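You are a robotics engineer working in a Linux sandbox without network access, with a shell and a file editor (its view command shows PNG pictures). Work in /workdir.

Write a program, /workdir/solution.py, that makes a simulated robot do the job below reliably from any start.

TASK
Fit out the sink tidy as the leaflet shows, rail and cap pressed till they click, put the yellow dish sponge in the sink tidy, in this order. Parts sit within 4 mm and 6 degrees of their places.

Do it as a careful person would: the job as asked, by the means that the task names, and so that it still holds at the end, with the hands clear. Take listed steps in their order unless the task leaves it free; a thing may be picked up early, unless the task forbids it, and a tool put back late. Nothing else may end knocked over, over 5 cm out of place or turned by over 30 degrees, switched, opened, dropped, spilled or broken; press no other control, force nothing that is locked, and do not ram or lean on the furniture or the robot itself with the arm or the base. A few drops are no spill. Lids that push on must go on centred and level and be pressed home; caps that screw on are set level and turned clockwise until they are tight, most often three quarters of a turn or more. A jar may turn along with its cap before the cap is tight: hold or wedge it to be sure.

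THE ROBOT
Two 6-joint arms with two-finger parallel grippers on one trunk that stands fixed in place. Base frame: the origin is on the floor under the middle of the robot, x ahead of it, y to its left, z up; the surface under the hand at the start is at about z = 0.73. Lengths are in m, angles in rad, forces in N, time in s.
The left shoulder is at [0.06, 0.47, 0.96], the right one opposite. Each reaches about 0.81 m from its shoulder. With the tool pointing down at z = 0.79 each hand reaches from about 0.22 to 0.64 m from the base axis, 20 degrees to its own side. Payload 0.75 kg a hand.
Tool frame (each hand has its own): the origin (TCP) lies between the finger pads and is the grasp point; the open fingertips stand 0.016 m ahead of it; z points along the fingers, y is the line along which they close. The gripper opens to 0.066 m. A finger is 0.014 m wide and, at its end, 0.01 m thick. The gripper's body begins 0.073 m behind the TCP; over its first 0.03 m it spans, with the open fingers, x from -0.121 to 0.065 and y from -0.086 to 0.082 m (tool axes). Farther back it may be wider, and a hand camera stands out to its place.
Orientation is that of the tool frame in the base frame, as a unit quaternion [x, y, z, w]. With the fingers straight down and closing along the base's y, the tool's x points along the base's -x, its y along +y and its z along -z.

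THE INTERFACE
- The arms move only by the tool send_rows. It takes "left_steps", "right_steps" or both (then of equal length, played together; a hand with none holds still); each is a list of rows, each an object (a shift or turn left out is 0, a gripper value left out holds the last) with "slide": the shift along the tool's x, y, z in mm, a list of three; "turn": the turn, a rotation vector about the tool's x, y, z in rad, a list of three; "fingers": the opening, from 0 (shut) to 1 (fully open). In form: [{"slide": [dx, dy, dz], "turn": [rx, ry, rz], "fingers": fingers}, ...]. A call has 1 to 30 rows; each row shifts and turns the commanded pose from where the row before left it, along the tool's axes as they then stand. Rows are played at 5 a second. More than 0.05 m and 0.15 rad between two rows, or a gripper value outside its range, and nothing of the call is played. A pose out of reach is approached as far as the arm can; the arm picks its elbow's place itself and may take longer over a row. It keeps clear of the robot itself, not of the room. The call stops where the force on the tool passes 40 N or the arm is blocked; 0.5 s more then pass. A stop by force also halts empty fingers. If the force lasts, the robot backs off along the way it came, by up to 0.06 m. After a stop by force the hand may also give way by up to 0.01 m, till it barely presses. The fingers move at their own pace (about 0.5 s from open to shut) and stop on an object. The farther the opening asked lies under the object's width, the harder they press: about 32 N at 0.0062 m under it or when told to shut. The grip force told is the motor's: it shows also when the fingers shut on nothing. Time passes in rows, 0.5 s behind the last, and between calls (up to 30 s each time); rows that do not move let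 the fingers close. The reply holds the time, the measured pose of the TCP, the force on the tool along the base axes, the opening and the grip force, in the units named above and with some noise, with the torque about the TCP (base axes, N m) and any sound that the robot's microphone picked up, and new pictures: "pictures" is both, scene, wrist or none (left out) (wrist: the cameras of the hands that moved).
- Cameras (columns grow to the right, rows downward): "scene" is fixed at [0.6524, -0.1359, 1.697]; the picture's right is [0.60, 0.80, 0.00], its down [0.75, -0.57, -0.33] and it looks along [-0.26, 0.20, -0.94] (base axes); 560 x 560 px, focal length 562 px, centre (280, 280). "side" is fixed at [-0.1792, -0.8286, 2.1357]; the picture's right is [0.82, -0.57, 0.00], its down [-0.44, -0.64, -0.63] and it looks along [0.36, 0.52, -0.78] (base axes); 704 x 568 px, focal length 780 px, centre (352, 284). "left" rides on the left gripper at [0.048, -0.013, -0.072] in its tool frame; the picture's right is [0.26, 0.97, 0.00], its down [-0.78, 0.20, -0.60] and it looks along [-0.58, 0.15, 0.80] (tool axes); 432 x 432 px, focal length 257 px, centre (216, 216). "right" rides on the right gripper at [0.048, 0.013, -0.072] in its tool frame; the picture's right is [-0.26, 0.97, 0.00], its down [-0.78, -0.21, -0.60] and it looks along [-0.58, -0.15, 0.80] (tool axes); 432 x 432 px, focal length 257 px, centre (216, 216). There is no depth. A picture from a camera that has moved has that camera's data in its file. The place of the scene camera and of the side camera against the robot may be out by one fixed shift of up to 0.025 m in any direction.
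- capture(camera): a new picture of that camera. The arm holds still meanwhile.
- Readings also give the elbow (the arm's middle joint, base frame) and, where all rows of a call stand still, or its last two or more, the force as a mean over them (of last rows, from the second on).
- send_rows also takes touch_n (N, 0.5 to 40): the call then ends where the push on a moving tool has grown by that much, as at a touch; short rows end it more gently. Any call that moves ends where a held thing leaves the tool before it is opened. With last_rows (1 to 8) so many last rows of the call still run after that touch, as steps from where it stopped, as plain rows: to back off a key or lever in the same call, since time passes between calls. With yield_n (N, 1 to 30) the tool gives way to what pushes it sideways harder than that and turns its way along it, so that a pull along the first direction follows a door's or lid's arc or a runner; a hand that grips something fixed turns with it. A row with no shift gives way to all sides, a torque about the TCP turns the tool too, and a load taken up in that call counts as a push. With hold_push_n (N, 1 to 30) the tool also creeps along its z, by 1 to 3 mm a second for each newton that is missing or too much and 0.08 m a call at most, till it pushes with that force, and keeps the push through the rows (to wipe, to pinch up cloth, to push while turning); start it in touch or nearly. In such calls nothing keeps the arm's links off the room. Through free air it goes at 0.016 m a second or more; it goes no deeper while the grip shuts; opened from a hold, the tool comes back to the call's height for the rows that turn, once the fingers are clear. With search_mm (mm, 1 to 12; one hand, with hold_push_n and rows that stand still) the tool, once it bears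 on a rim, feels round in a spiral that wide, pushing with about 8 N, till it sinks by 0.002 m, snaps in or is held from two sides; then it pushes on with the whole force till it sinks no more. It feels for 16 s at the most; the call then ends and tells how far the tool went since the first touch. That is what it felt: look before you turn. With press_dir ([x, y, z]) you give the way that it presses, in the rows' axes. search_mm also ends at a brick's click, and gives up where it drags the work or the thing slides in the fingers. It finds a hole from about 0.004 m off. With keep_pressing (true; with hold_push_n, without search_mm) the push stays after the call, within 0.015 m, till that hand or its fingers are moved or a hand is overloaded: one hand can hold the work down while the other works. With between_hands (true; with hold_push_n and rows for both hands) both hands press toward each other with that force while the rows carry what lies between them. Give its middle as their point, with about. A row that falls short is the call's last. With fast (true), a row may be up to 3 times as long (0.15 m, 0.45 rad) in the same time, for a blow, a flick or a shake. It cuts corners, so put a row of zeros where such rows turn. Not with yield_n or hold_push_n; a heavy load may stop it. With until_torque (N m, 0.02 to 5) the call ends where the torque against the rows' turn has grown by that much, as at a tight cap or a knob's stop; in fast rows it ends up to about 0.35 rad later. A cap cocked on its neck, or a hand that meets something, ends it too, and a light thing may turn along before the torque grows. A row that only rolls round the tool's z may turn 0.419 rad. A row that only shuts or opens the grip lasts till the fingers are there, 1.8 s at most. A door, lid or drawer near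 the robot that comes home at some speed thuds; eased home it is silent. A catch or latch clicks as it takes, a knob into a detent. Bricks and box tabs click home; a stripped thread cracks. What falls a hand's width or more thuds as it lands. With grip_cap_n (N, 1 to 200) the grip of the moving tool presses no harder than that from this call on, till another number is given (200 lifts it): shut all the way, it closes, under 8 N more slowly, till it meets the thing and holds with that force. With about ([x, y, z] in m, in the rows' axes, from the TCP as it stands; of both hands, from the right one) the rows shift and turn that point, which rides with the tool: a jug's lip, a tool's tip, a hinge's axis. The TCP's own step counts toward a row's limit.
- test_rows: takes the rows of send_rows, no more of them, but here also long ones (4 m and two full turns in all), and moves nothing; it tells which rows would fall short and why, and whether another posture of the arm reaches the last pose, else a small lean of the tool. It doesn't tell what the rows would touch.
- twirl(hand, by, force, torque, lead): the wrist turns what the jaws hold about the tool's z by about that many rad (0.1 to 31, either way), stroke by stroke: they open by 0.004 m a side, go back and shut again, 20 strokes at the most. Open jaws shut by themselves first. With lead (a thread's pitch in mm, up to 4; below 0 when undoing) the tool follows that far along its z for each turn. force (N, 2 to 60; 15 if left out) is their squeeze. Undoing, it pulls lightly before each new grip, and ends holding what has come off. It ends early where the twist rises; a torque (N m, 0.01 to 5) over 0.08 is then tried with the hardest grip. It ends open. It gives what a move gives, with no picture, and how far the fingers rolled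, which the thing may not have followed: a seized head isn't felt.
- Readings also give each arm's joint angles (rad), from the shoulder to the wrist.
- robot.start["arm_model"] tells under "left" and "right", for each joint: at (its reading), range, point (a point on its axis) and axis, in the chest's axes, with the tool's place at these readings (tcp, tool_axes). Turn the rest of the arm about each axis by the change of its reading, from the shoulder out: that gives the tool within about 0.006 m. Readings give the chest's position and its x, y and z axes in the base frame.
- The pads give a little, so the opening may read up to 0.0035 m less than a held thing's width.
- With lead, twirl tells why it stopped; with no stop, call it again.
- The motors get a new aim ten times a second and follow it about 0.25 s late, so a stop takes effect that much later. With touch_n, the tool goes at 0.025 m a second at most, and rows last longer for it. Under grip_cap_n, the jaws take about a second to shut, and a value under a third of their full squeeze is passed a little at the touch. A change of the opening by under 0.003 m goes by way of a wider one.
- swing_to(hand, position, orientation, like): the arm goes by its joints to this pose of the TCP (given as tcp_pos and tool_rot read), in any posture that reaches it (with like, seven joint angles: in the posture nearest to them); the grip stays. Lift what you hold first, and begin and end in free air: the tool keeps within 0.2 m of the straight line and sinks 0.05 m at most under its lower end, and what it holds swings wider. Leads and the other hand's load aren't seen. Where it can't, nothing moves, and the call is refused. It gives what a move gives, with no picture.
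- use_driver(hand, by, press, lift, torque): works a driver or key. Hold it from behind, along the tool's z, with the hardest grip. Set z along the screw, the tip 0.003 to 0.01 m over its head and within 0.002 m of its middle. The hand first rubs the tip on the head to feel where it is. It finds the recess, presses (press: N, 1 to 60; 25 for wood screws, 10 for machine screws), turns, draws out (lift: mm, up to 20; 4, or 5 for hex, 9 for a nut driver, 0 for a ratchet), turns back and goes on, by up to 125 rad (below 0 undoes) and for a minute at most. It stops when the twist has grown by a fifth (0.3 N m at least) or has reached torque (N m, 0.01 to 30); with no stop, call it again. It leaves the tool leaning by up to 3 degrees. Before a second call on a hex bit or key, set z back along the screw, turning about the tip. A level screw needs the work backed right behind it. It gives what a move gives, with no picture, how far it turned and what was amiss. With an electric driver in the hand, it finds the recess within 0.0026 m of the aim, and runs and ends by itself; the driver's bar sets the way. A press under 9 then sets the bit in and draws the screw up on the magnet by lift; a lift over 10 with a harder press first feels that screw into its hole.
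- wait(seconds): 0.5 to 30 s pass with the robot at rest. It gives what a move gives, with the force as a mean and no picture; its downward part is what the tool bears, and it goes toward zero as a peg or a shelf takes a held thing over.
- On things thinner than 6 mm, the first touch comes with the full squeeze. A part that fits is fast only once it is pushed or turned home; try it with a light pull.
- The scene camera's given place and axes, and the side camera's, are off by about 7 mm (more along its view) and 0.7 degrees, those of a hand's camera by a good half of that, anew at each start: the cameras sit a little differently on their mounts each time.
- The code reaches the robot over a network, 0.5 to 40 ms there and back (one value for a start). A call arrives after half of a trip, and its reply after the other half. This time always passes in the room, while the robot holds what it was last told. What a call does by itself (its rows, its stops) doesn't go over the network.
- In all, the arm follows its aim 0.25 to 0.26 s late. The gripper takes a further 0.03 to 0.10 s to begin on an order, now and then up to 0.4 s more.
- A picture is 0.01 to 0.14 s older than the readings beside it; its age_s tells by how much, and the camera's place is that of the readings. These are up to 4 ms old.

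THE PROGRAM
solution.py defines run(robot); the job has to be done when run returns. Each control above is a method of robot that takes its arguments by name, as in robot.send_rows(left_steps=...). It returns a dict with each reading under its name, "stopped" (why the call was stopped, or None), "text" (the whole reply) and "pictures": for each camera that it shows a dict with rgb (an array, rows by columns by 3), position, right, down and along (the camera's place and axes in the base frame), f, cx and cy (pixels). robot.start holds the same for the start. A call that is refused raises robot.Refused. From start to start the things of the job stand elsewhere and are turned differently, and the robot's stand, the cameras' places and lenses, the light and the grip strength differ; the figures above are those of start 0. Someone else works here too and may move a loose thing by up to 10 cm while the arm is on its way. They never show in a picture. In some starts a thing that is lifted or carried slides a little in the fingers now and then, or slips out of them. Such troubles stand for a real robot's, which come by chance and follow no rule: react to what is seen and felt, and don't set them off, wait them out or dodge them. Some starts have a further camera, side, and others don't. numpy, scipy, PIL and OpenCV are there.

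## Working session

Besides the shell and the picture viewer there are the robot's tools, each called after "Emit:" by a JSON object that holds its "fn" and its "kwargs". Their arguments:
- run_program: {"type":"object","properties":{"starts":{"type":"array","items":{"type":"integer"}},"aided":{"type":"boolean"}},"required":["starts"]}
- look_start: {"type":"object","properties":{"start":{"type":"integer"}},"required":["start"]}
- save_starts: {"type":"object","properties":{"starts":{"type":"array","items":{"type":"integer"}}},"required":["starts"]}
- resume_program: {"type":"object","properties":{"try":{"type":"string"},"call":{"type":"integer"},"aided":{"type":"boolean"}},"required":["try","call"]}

Start 0 reads:
time_s: 0.0
left_tcp_pos: [0.3118, 0.1669, 1.0531]
left_tool_rot: [0.002, 1.0, 0.006, -0.007]
left_wrist_force: [-0.4, 0.0, -0.6]
left_torque: [-0.04, -0.05, 0.02]
left_width: 0.0661
left_gripper_force: 0.0
left_joint angles: [0.876, 0.129, 0.0, 1.431, 0.002, 1.599, 0.873]
left_elbow: [0.1224, 0.3969, 1.2499]
right_tcp_pos: [0.3393, -0.0949, 1.0037]
right_tool_rot: [-0.003, 1.0, -0.009, -0.007]
right_wrist_force: [-0.3, 0.6, 0.4]
right_torque: [-0.02, -0.05, 0.05]
right_width: 0.0661
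right_gripper_force: 0.0
right_joint angles: [0.93, 0.403, 0.0, 1.197, 0.002, 1.564, 0.923]
right_elbow: [0.1653, -0.3305, 1.213]
chest position: [-0.0002, 0.0001, 0.9599]
chest axes: [[1.0, 0.0, 0.0], [0.0, 1.0, 0.0], [0.0, 0.0, 1.0]]
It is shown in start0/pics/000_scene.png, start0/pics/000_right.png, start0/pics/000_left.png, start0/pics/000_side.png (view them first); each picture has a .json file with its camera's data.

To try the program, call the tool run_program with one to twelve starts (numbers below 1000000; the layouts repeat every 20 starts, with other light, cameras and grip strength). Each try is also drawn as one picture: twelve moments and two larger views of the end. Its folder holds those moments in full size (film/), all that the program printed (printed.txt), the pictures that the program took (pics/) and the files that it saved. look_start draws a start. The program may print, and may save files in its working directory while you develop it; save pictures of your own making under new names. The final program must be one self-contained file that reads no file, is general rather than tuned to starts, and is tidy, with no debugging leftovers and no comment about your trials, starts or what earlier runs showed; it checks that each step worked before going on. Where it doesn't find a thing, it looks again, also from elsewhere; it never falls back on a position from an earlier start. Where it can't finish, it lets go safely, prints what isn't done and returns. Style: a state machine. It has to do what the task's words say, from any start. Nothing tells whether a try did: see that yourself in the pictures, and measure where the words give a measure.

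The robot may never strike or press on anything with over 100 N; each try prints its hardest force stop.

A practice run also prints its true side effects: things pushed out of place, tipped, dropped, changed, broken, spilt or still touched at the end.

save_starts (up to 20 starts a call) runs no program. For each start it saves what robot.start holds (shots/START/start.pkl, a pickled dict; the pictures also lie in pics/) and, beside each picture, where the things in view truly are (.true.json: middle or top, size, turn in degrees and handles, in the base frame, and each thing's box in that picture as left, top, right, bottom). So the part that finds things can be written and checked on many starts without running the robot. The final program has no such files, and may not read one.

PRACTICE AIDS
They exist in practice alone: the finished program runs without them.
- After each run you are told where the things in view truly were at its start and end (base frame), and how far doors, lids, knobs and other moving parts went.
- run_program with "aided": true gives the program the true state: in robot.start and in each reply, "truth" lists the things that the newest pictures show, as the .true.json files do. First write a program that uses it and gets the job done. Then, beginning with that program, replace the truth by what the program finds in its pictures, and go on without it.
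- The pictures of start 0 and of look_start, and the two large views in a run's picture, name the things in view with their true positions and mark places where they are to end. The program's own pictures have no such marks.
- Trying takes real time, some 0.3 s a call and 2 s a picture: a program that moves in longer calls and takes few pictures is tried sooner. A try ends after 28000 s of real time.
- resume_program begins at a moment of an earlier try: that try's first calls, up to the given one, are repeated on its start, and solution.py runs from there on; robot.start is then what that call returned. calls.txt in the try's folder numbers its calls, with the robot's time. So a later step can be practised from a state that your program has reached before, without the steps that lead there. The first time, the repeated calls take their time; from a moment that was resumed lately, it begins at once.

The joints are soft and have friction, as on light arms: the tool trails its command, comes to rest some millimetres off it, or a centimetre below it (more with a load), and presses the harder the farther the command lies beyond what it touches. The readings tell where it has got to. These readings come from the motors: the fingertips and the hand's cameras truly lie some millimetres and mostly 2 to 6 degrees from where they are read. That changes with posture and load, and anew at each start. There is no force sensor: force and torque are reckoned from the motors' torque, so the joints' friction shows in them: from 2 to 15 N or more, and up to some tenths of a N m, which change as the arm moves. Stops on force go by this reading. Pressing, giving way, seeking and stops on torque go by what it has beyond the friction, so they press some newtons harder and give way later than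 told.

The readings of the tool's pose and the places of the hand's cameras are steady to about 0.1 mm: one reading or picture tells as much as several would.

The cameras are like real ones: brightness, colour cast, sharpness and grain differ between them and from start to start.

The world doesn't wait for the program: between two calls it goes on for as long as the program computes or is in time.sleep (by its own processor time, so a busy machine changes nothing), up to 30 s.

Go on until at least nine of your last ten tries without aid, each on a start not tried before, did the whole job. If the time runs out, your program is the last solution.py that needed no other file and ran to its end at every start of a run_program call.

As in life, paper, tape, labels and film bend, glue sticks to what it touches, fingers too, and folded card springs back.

```bash
cd /workdir; ls -laR . | head -50; cat start0/pics/*.json
```

```text
.:
total 16
drwxr-xr-x  4 agent agent 4096 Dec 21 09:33 .
drwxr-xr-x 22 root  root  4096 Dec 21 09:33 ..
drwxr-xr-x  2 agent agent 4096 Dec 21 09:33 pics
drwxr-xr-x  3 agent agent 4096 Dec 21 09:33 start0

./pics:
total 8
drwxr-xr-x 2 agent agent 4096 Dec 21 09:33 .
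drwxr-xr-x 4 agent agent 4096 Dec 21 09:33 ..

./start0:
total 12
drwxr-xr-x 3 agent agent 4096 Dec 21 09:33 .
drwxr-xr-x 4 agent agent 4096 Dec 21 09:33 ..
drwxr-xr-x 2 agent agent 4096 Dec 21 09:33 pics

./start0/pics:
total 1472
drwxr-xr-x 2 agent agent   4096 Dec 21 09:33 .
drwxr-xr-x 3 agent agent   4096 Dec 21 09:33 ..
-rw-r--r-- 1 agent agent    198 Jan  1  1970 000_left.json
-rw-r--r-- 1 agent agent 238349 Jan  1  1970 000_left.png
-rw-r--r-- 1 agent agent    198 Jan  1  1970 000_right.json
-rw-r--r-- 1 agent agent 263175 Jan  1  1970 000_right.png
-rw-r--r-- 1 agent agent    197 Jan  1  1970 000_scene.json
-rw-r--r-- 1 agent agent 461170 Jan  1  1970 000_scene.png
-rw-r--r-- 1 agent agent    200 Jan  1  1970 000_side.json
-rw-r--r-- 1 agent agent 511077 Jan  1  1970 000_side.png
{"position": [0.2643, 0.1523, 1.1257], "right": [-0.2519, 0.9676, 0.0152], "down": [0.7842, 0.1949, 0.5892], "along": [0.5671, 0.1603, -0.8079], "f": 256.8, "cx": 216.0, "cy": 216.0, "age_s": 0.086}{"position": [0.2921, -0.0805, 1.0779], "right": [0.25, 0.968, -0.0213], "down": [0.7853, -0.1898, 0.5893], "along": [0.5664, -0.1641, -0.8077], "f": 256.8, "cx": 216.0, "cy": 216.0, "age_s": 0.077}{"position": [0.6524, -0.1359, 1.697], "right": [0.6049, 0.7963, 0.0], "down": [0.7518, -0.5711, -0.3297], "along": [-0.2625, 0.1994, -0.9441], "f": 562.0, "cx": 280.0, "cy": 280.0, "age_s": 0.089}{"position": [-0.1792, -0.8286, 2.1357], "right": [0.8204, -0.5718, 0.0], "down": [-0.4448, -0.6382, -0.6284], "along": [0.3593, 0.5156, -0.7779], "f": 780.3, "cx": 352.0, "cy": 284.0, "age_s": 0.101}
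```

View /workdir/start0/pics/000_scene.png

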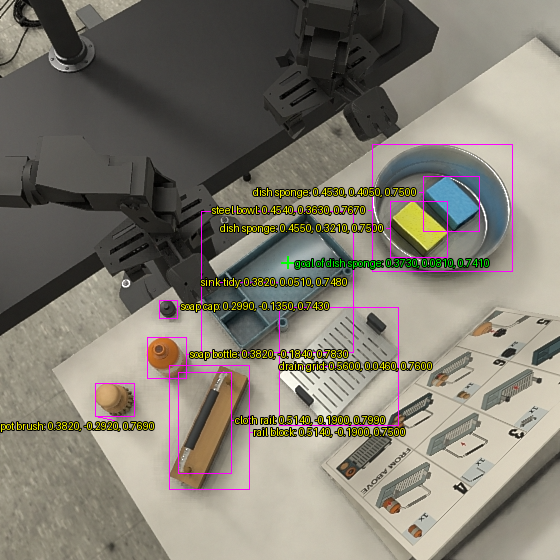

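View /workdir/start0/pics/000_right.png

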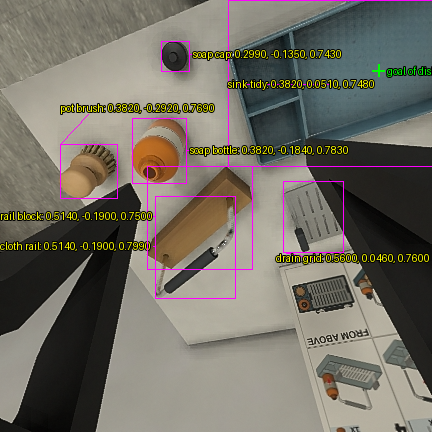

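View /workdir/start0/pics/000_left.png

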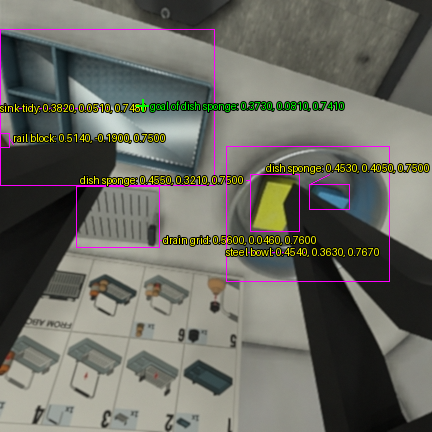

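View /workdir/start0/pics/000_side.png

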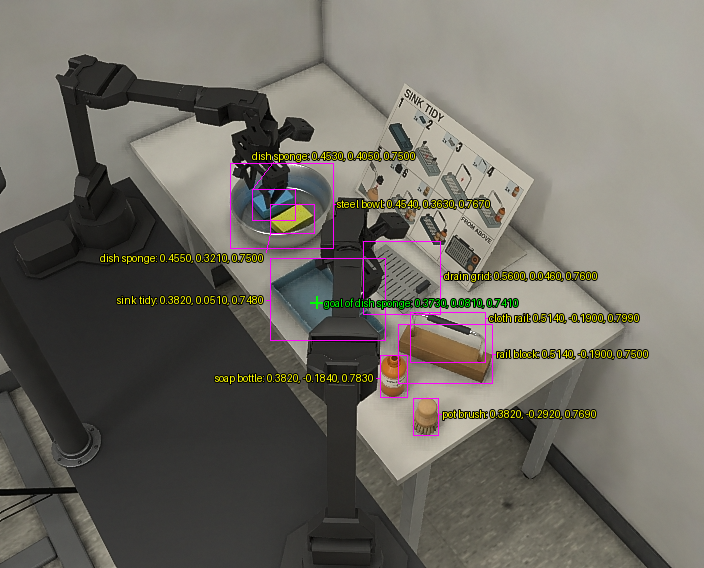

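Emit:
{"fn": "save_starts", "kwargs": {"starts": [0,1,2,3,4,5,6,7,8,9,10,11,12,13,14,15,16,17,18,19]}}

```text
shots/0: start.pkl, pics/000_scene.true.json, pics/000_right.true.json, pics/000_left.true.json, pics/000_side.true.json
shots/1: start.pkl, pics/000_scene.true.json, pics/000_right.true.json, pics/000_left.true.json, pics/000_side.true.json
shots/2: start.pkl, pics/000_scene.true.json, pics/000_right.true.json, pics/000_left.true.json, pics/000_side.true.json
shots/3: start.pkl, pics/000_scene.true.json, pics/000_right.true.json, pics/000_left.true.json, pics/000_side.true.json
shots/4: start.pkl, pics/000_scene.true.json, pics/000_right.true.json, pics/000_left.true.json, pics/000_side.true.json
shots/5: start.pkl, pics/000_scene.true.json, pics/000_right.true.json, pics/000_left.true.json, pics/000_side.true.json
shots/6: start.pkl, pics/000_scene.true.json, pics/000_right.true.json, pics/000_left.true.json, pics/000_side.true.json
shots/7: start.pkl, pics/000_scene.true.json, pics/000_right.true.json, pics/000_left.true.json, pics/000_side.true.json
shots/8: start.pkl, pics/000_scene.true.json, pics/000_right.true.json, pics/000_left.true.json, pics/000_side.true.json
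shots/9: start.pkl, pics/000_scene.true.json, pics/000_right.true.json, pics/000_left.true.json, pics/000_side.true.json
shots/10: start.pkl, pics/000_scene.true.json, pics/000_right.true.json, pics/000_left.true.json, pics/000_side.true.json
shots/11: start.pkl, pics/000_scene.true.json, pics/000_right.true.json, pics/000_left.true.json, pics/000_side.true.json
shots/12: start.pkl, pics/000_scene.true.json, pics/000_right.true.json, pics/000_left.true.json, pics/000_side.true.json
shots/13: start.pkl, pics/000_scene.true.json, pics/000_right.true.json, pics/000_left.true.json, pics/000_side.true.json
shots/14: start.pkl, pics/000_scene.true.json, pics/000_right.true.json, pics/000_left.true.json, pics/000_side.true.json
shots/15: start.pkl, pics/000_scene.true.json, pics/000_right.true.json, pics/000_left.true.json, pics/000_side.true.json
shots/16: start.pkl, pics/000_scene.true.json, pics/000_right.true.json, pics/000_left.true.json, pics/000_side.true.json
shots/17: start.pkl, pics/000_scene.true.json, pics/000_right.true.json, pics/000_left.true.json, pics/000_side.true.json
shots/18: start.pkl, pics/000_scene.true.json, pics/000_right.true.json, pics/000_left.true.json, pics/000_side.true.json
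shots/19: start.pkl, pics/000_scene.true.json, pics/000_right.true.json, pics/000_left.true.json, pics/000_side.true.json
```

```bash
cd /workdir; ls -R . | head -60; nproc; free -g; python3 -c "import cv2,scipy,numpy,sys;print(cv2.__version__,scipy.__version__,numpy.__version__,sys.version)"; pip list 2>/dev/null
```

```text
.:
pics
shots
start0

./pics:

./shots:
0
1
10
11
12
13
14
15
16
17
18
19
2
3
4
5
6
7
8
9

./shots/0:
pics
start.pkl

./shots/0/pics:
000_left.json
000_left.png
000_left.true.json
000_right.json
000_right.png
000_right.true.json
000_scene.json
000_scene.png
000_scene.true.json
000_side.json
000_side.png
000_side.true.json

./shots/1:
pics
start.pkl

./shots/1/pics:
000_left.json
000_left.png
000_left.true.json
000_right.json
000_right.png
000_right.true.json
000_scene.json
000_scene.png
2
               total        used        free      shared  buff/cache   available
Mem:               3           0           3           0           0           3
Swap:              0           0           0
4.12.0 1.16.1 2.3.5 3.13.15 (main, Aug  5 2026, 12:25:43) [GCC 15.3.0]
```

```bash
cd /workdir; cat shots/0/pics/000_scene.true.json; echo; python3 -c "
import pickle
d=pickle.load(open('shots/0/start.pkl','rb'))
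for k,v in d.items():
    if k=='pictures':
        for c,p in v.items(): print(c,{a:(b if a!='rgb' else b.shape) for a,b in p.items()})
    else: print(k,':',v)
"; which gcc g++ cc; python3 -c "import matplotlib" ; python3 -c "import numba"; python3 -c "import mujoco"
```

```text
{"time_s": 0.0, "things": [{"name": "sink tidy", "centre": [0.382, 0.051, 0.748], "size": [0.256, 0.148, 0.036], "yaw": -88.0, "tilt": 0, "foot_top_z": [0.73, 0.766], "box": [201, 211, 353, 352]}, {"name": "drain grid", "centre": [0.56, 0.046, 0.76], "size": [0.186, 0.116, 0.06], "yaw": -83.0, "tilt": 0, "foot_top_z": [0.73, 0.79], "box": [279, 307, 398, 425]}, {"name": "soap bottle", "centre": [0.382, -0.184, 0.783], "size": [0.052, 0.052, 0.107], "yaw": -16.0, "tilt": 0, "foot_top_z": [0.73, 0.837], "box": [147, 337, 186, 378]}, {"name": "pot brush", "centre": [0.382, -0.292, 0.769], "size": [0.051, 0.05, 0.078], "yaw": -169.0, "tilt": 0, "foot_top_z": [0.73, 0.808], "box": [95, 383, 134, 416]}, {"name": "cloth rail", "centre": [0.514, -0.19, 0.799], "size": [0.161, 0.015, 0.123], "yaw": -60.0, "tilt": 0, "foot_top_z": [0.738, 0.86], "box": [178, 372, 231, 473]}, {"name": "soap cap", "centre": [0.299, -0.135, 0.743], "size": [0.028, 0.028, 0.027], "yaw": 103.0, "tilt": 0, "foot_top_z": [0.73, 0.757], "box": [159, 300, 177, 318]}, {"name": "dish sponge", "centre": [0.455, 0.321, 0.75], "corners": [[0.41, 0.345, 0.749], [0.414, 0.291, 0.752], [0.501, 0.297, 0.751], [0.496, 0.351, 0.748]], "top_z": 0.766, "box": [390, 201, 447, 257]}, {"name": "sink tidy", "top": [0.373, 0.081, 0.741], "size": [0.172, 0.116], "yaw": -88.0}, {"name": "rail block", "centre": [0.514, -0.19, 0.75], "size": [0.19, 0.05, 0.04], "yaw": -60.0, "tilt": 0, "foot_top_z": [0.73, 0.77], "box": [169, 365, 249, 489]}, {"name":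 "steel bowl", "centre": [0.454, 0.363, 0.767], "size": [0.25, 0.248, 0.074], "yaw": -89.0, "tilt": 0, "foot_top_z": [0.73, 0.804], "box": [372, 144, 512, 271]}, {"name": "dish sponge", "centre": [0.453, 0.405, 0.75], "corners": [[0.41, 0.433, 0.749], [0.41, 0.379, 0.752], [0.497, 0.377, 0.751], [0.497, 0.431, 0.748]], "top_z": 0.766, "box": [423, 176, 479, 231]}]}
stopped : None
text : time_s: 0.0
left_tcp_pos: [0.3118, 0.1669, 1.0531]
left_tool_rot: [0.002, 1.0, 0.006, -0.007]
left_wrist_force: [-0.4, 0.0, -0.6]
left_torque: [-0.04, -0.05, 0.02]
left_width: 0.0661
left_gripper_force: 0.0
left_joint angles: [0.876, 0.129, 0.0, 1.431, 0.002, 1.599, 0.873]
left_elbow: [0.1224, 0.3969, 1.2499]
right_tcp_pos: [0.3393, -0.0949, 1.0037]
right_tool_rot: [-0.003, 1.0, -0.009, -0.007]
right_wrist_force: [-0.3, 0.6, 0.4]
right_torque: [-0.02, -0.05, 0.05]
right_width: 0.0661
right_gripper_force: 0.0
right_joint angles: [0.93, 0.403, 0.0, 1.197, 0.002, 1.564, 0.923]
right_elbow: [0.1653, -0.3305, 1.213]
chest position: [-0.0002, 0.0001, 0.9599]
chest axes: [[1.0, 0.0, 0.0], [0.0, 1.0, 0.0], [0.0, 0.0, 1.0]]
time_s : 0.0
left_tcp_pos : [0.3118, 0.1669, 1.0531]
left_tool_rot : [0.002, 1.0, 0.006, -0.007]
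left_wrist_force : [-0.4, 0.0, -0.6]
left_torque : [-0.04, -0.05, 0.02]
left_width : 0.0661
left_gripper_force : 0.0
left_joint angles : [0.876, 0.129, 0.0, 1.431, 0.002, 1.599, 0.873]
left_elbow : [0.1224, 0.3969, 1.2499]
right_tcp_pos : [0.3393, -0.0949, 1.0037]
right_tool_rot : [-0.003, 1.0, -0.009, -0.007]
right_wrist_force : [-0.3, 0.6, 0.4]
right_torque : [-0.02, -0.05, 0.05]
right_width : 0.0661
right_gripper_force : 0.0
right_joint angles : [0.93, 0.403, 0.0, 1.197, 0.002, 1.564, 0.923]
right_elbow : [0.1653, -0.3305, 1.213]
chest position : [-0.0002, 0.0001, 0.9599]
chest axes : [[1.0, 0.0, 0.0], [0.0, 1.0, 0.0], [0.0, 0.0, 1.0]]
scene {'position': array([ 0.6524, -0.1359,  1.697 ]), 'right': array([0.6049, 0.7963, 0.    ]), 'down': array([ 0.7518, -0.5711, -0.3297]), 'along': array([-0.2625,  0.1994, -0.9441]), 'f': 562.0, 'cx': 280.0, 'cy': 280.0, 'age_s': 0.089, 'rgb': (560, 560, 3)}
right {'position': array([ 0.2921, -0.0805,  1.0779]), 'right': array([ 0.25  ,  0.968 , -0.0213]), 'down': array([ 0.7853, -0.1898,  0.5893]), 'along': array([ 0.5664, -0.1641, -0.8077]), 'f': 256.8, 'cx': 216.0, 'cy': 216.0, 'age_s': 0.077, 'rgb': (432, 432, 3)}
left {'position': array([0.2643, 0.1523, 1.1257]), 'right': array([-0.2519,  0.9676,  0.0152]), 'down': array([0.7842, 0.1949, 0.5892]), 'along': array([ 0.5671,  0.1603, -0.8079]), 'f': 256.8, 'cx': 216.0, 'cy': 216.0, 'age_s': 0.086, 'rgb': (432, 432, 3)}
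side {'position': array([-0.1792, -0.8286,  2.1357]), 'right': array([ 0.8204, -0.5718,  0.    ]), 'down': array([-0.4448, -0.6382, -0.6284]), 'along': array([ 0.3593,  0.5156, -0.7779]), 'f': 780.3, 'cx': 352.0, 'cy': 284.0, 'age_s': 0.101, 'rgb': (568, 704, 3)}
arm_model : {'left': {'at': [0.8765, 0.12968, 0.00017, 1.43169, 0.00244, 1.59925, 0.87214], 'range': [[-3.05433, 3.05433], [-1.81514, 1.22173], [0.0, 0.0], [0.03491, 3.10669], [-3.05433, 3.05433], [-1.8326, 2.19911], [-3.05433, 3.05433]], 'point': [[0.06, 0.47, -0.048], [0.06, 0.47, 0.0], [0.06, 0.47, 0.0], [0.1226, 0.3948, 0.2898], [0.2506, 0.2411, 0.2916], [0.3146, 0.1642, 0.2926], [0.3131, 0.1656, 0.1878]], 'axis': [[0.0, 0.0, -1.0], [0.7685, 0.6398, 0.0], [0.0, 0.0, 0.0], [0.7685, 0.6398, 0.0], [-0.6398, 0.7685, -0.0093], [0.7685, 0.6398, -0.0025], [0.0141, -0.0131, 0.9998]], 'slides': [False, False, False, False, False, False, False], 'tcp': [0.3118, 0.1669, 0.0929], 'tool_axes': [[-0.9999, 0.0035, 0.0134], [0.0037, 0.9999, 0.0131], [-0.0133, 0.0131, -0.9998]]}, 'right': {'at': [0.93044, 0.40335, 0.0, 1.19817, 0.00157, 1.56347, 0.92328], 'range': [[-3.05433, 3.05433], [-1.81514, 1.22173], [0.0, 0.0], [0.03491, 3.10669], [-3.05433, 3.05433], [-1.8326, 2.19911], [-3.05433, 3.05433]], 'point': [[0.06, -0.47, -0.0481], [0.06, -0.47, 0.0], [0.06, -0.47, 0.0], [0.1631, -0.3316, 0.2525], [0.2825, -0.1713, 0.2464], [0.3423, -0.0912, 0.2433], [0.3406, -0.0931, 0.1386]], 'axis': [[0.0, 0.0, 1.0], [-0.8019, 0.5975, 0.0], [0.0, 0.0, 0.0], [-0.8019, 0.5975, 0.0], [0.5972, 0.8015, -0.0308], [-0.8018, 0.5975, 0.0016], [-0.0153, -0.0178, -0.9997]], 'slides': [False, False, False, False, False, False, False], 'tcp': [0.3393, -0.0948, 0.0436], 'tool_axes': [[-0.9999, -0.0062, 0.0146], [-0.0064, 0.9998, -0.0177], [-0.0145, -0.0178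, -0.9997]]}}which: no gcc in (/usr/local/sbin:/usr/local/bin:/usr/sbin:/usr/bin:/sbin:/bin)
which: no g++ in (/usr/local/sbin:/usr/local/bin:/usr/sbin:/usr/bin:/sbin:/bin)
which: no cc in (/usr/local/sbin:/usr/local/bin:/usr/sbin:/usr/bin:/sbin:/bin)
Traceback (most recent call last):
  File "<string>", line 1, in <module>
    import matplotlib
ModuleNotFoundError: No module named 'matplotlib'
Traceback (most recent call last):
  File "<string>", line 1, in <module>
    import numba
ModuleNotFoundError: No module named 'numba'
```

```bash
cd /workdir; mkdir -p v; python3 -c "
from PIL import Image
for k in range(2):
    W=Image.new('RGB',(560*3,560*2))
    for i in range(6):
        W.paste(Image.open(f'shots/{k*6+i}/pics/000_scene.png'),(560*(i%3),560*(i//3)))
    W.save(f'v/m{k}.png')
"
```

```text
(no output)
```

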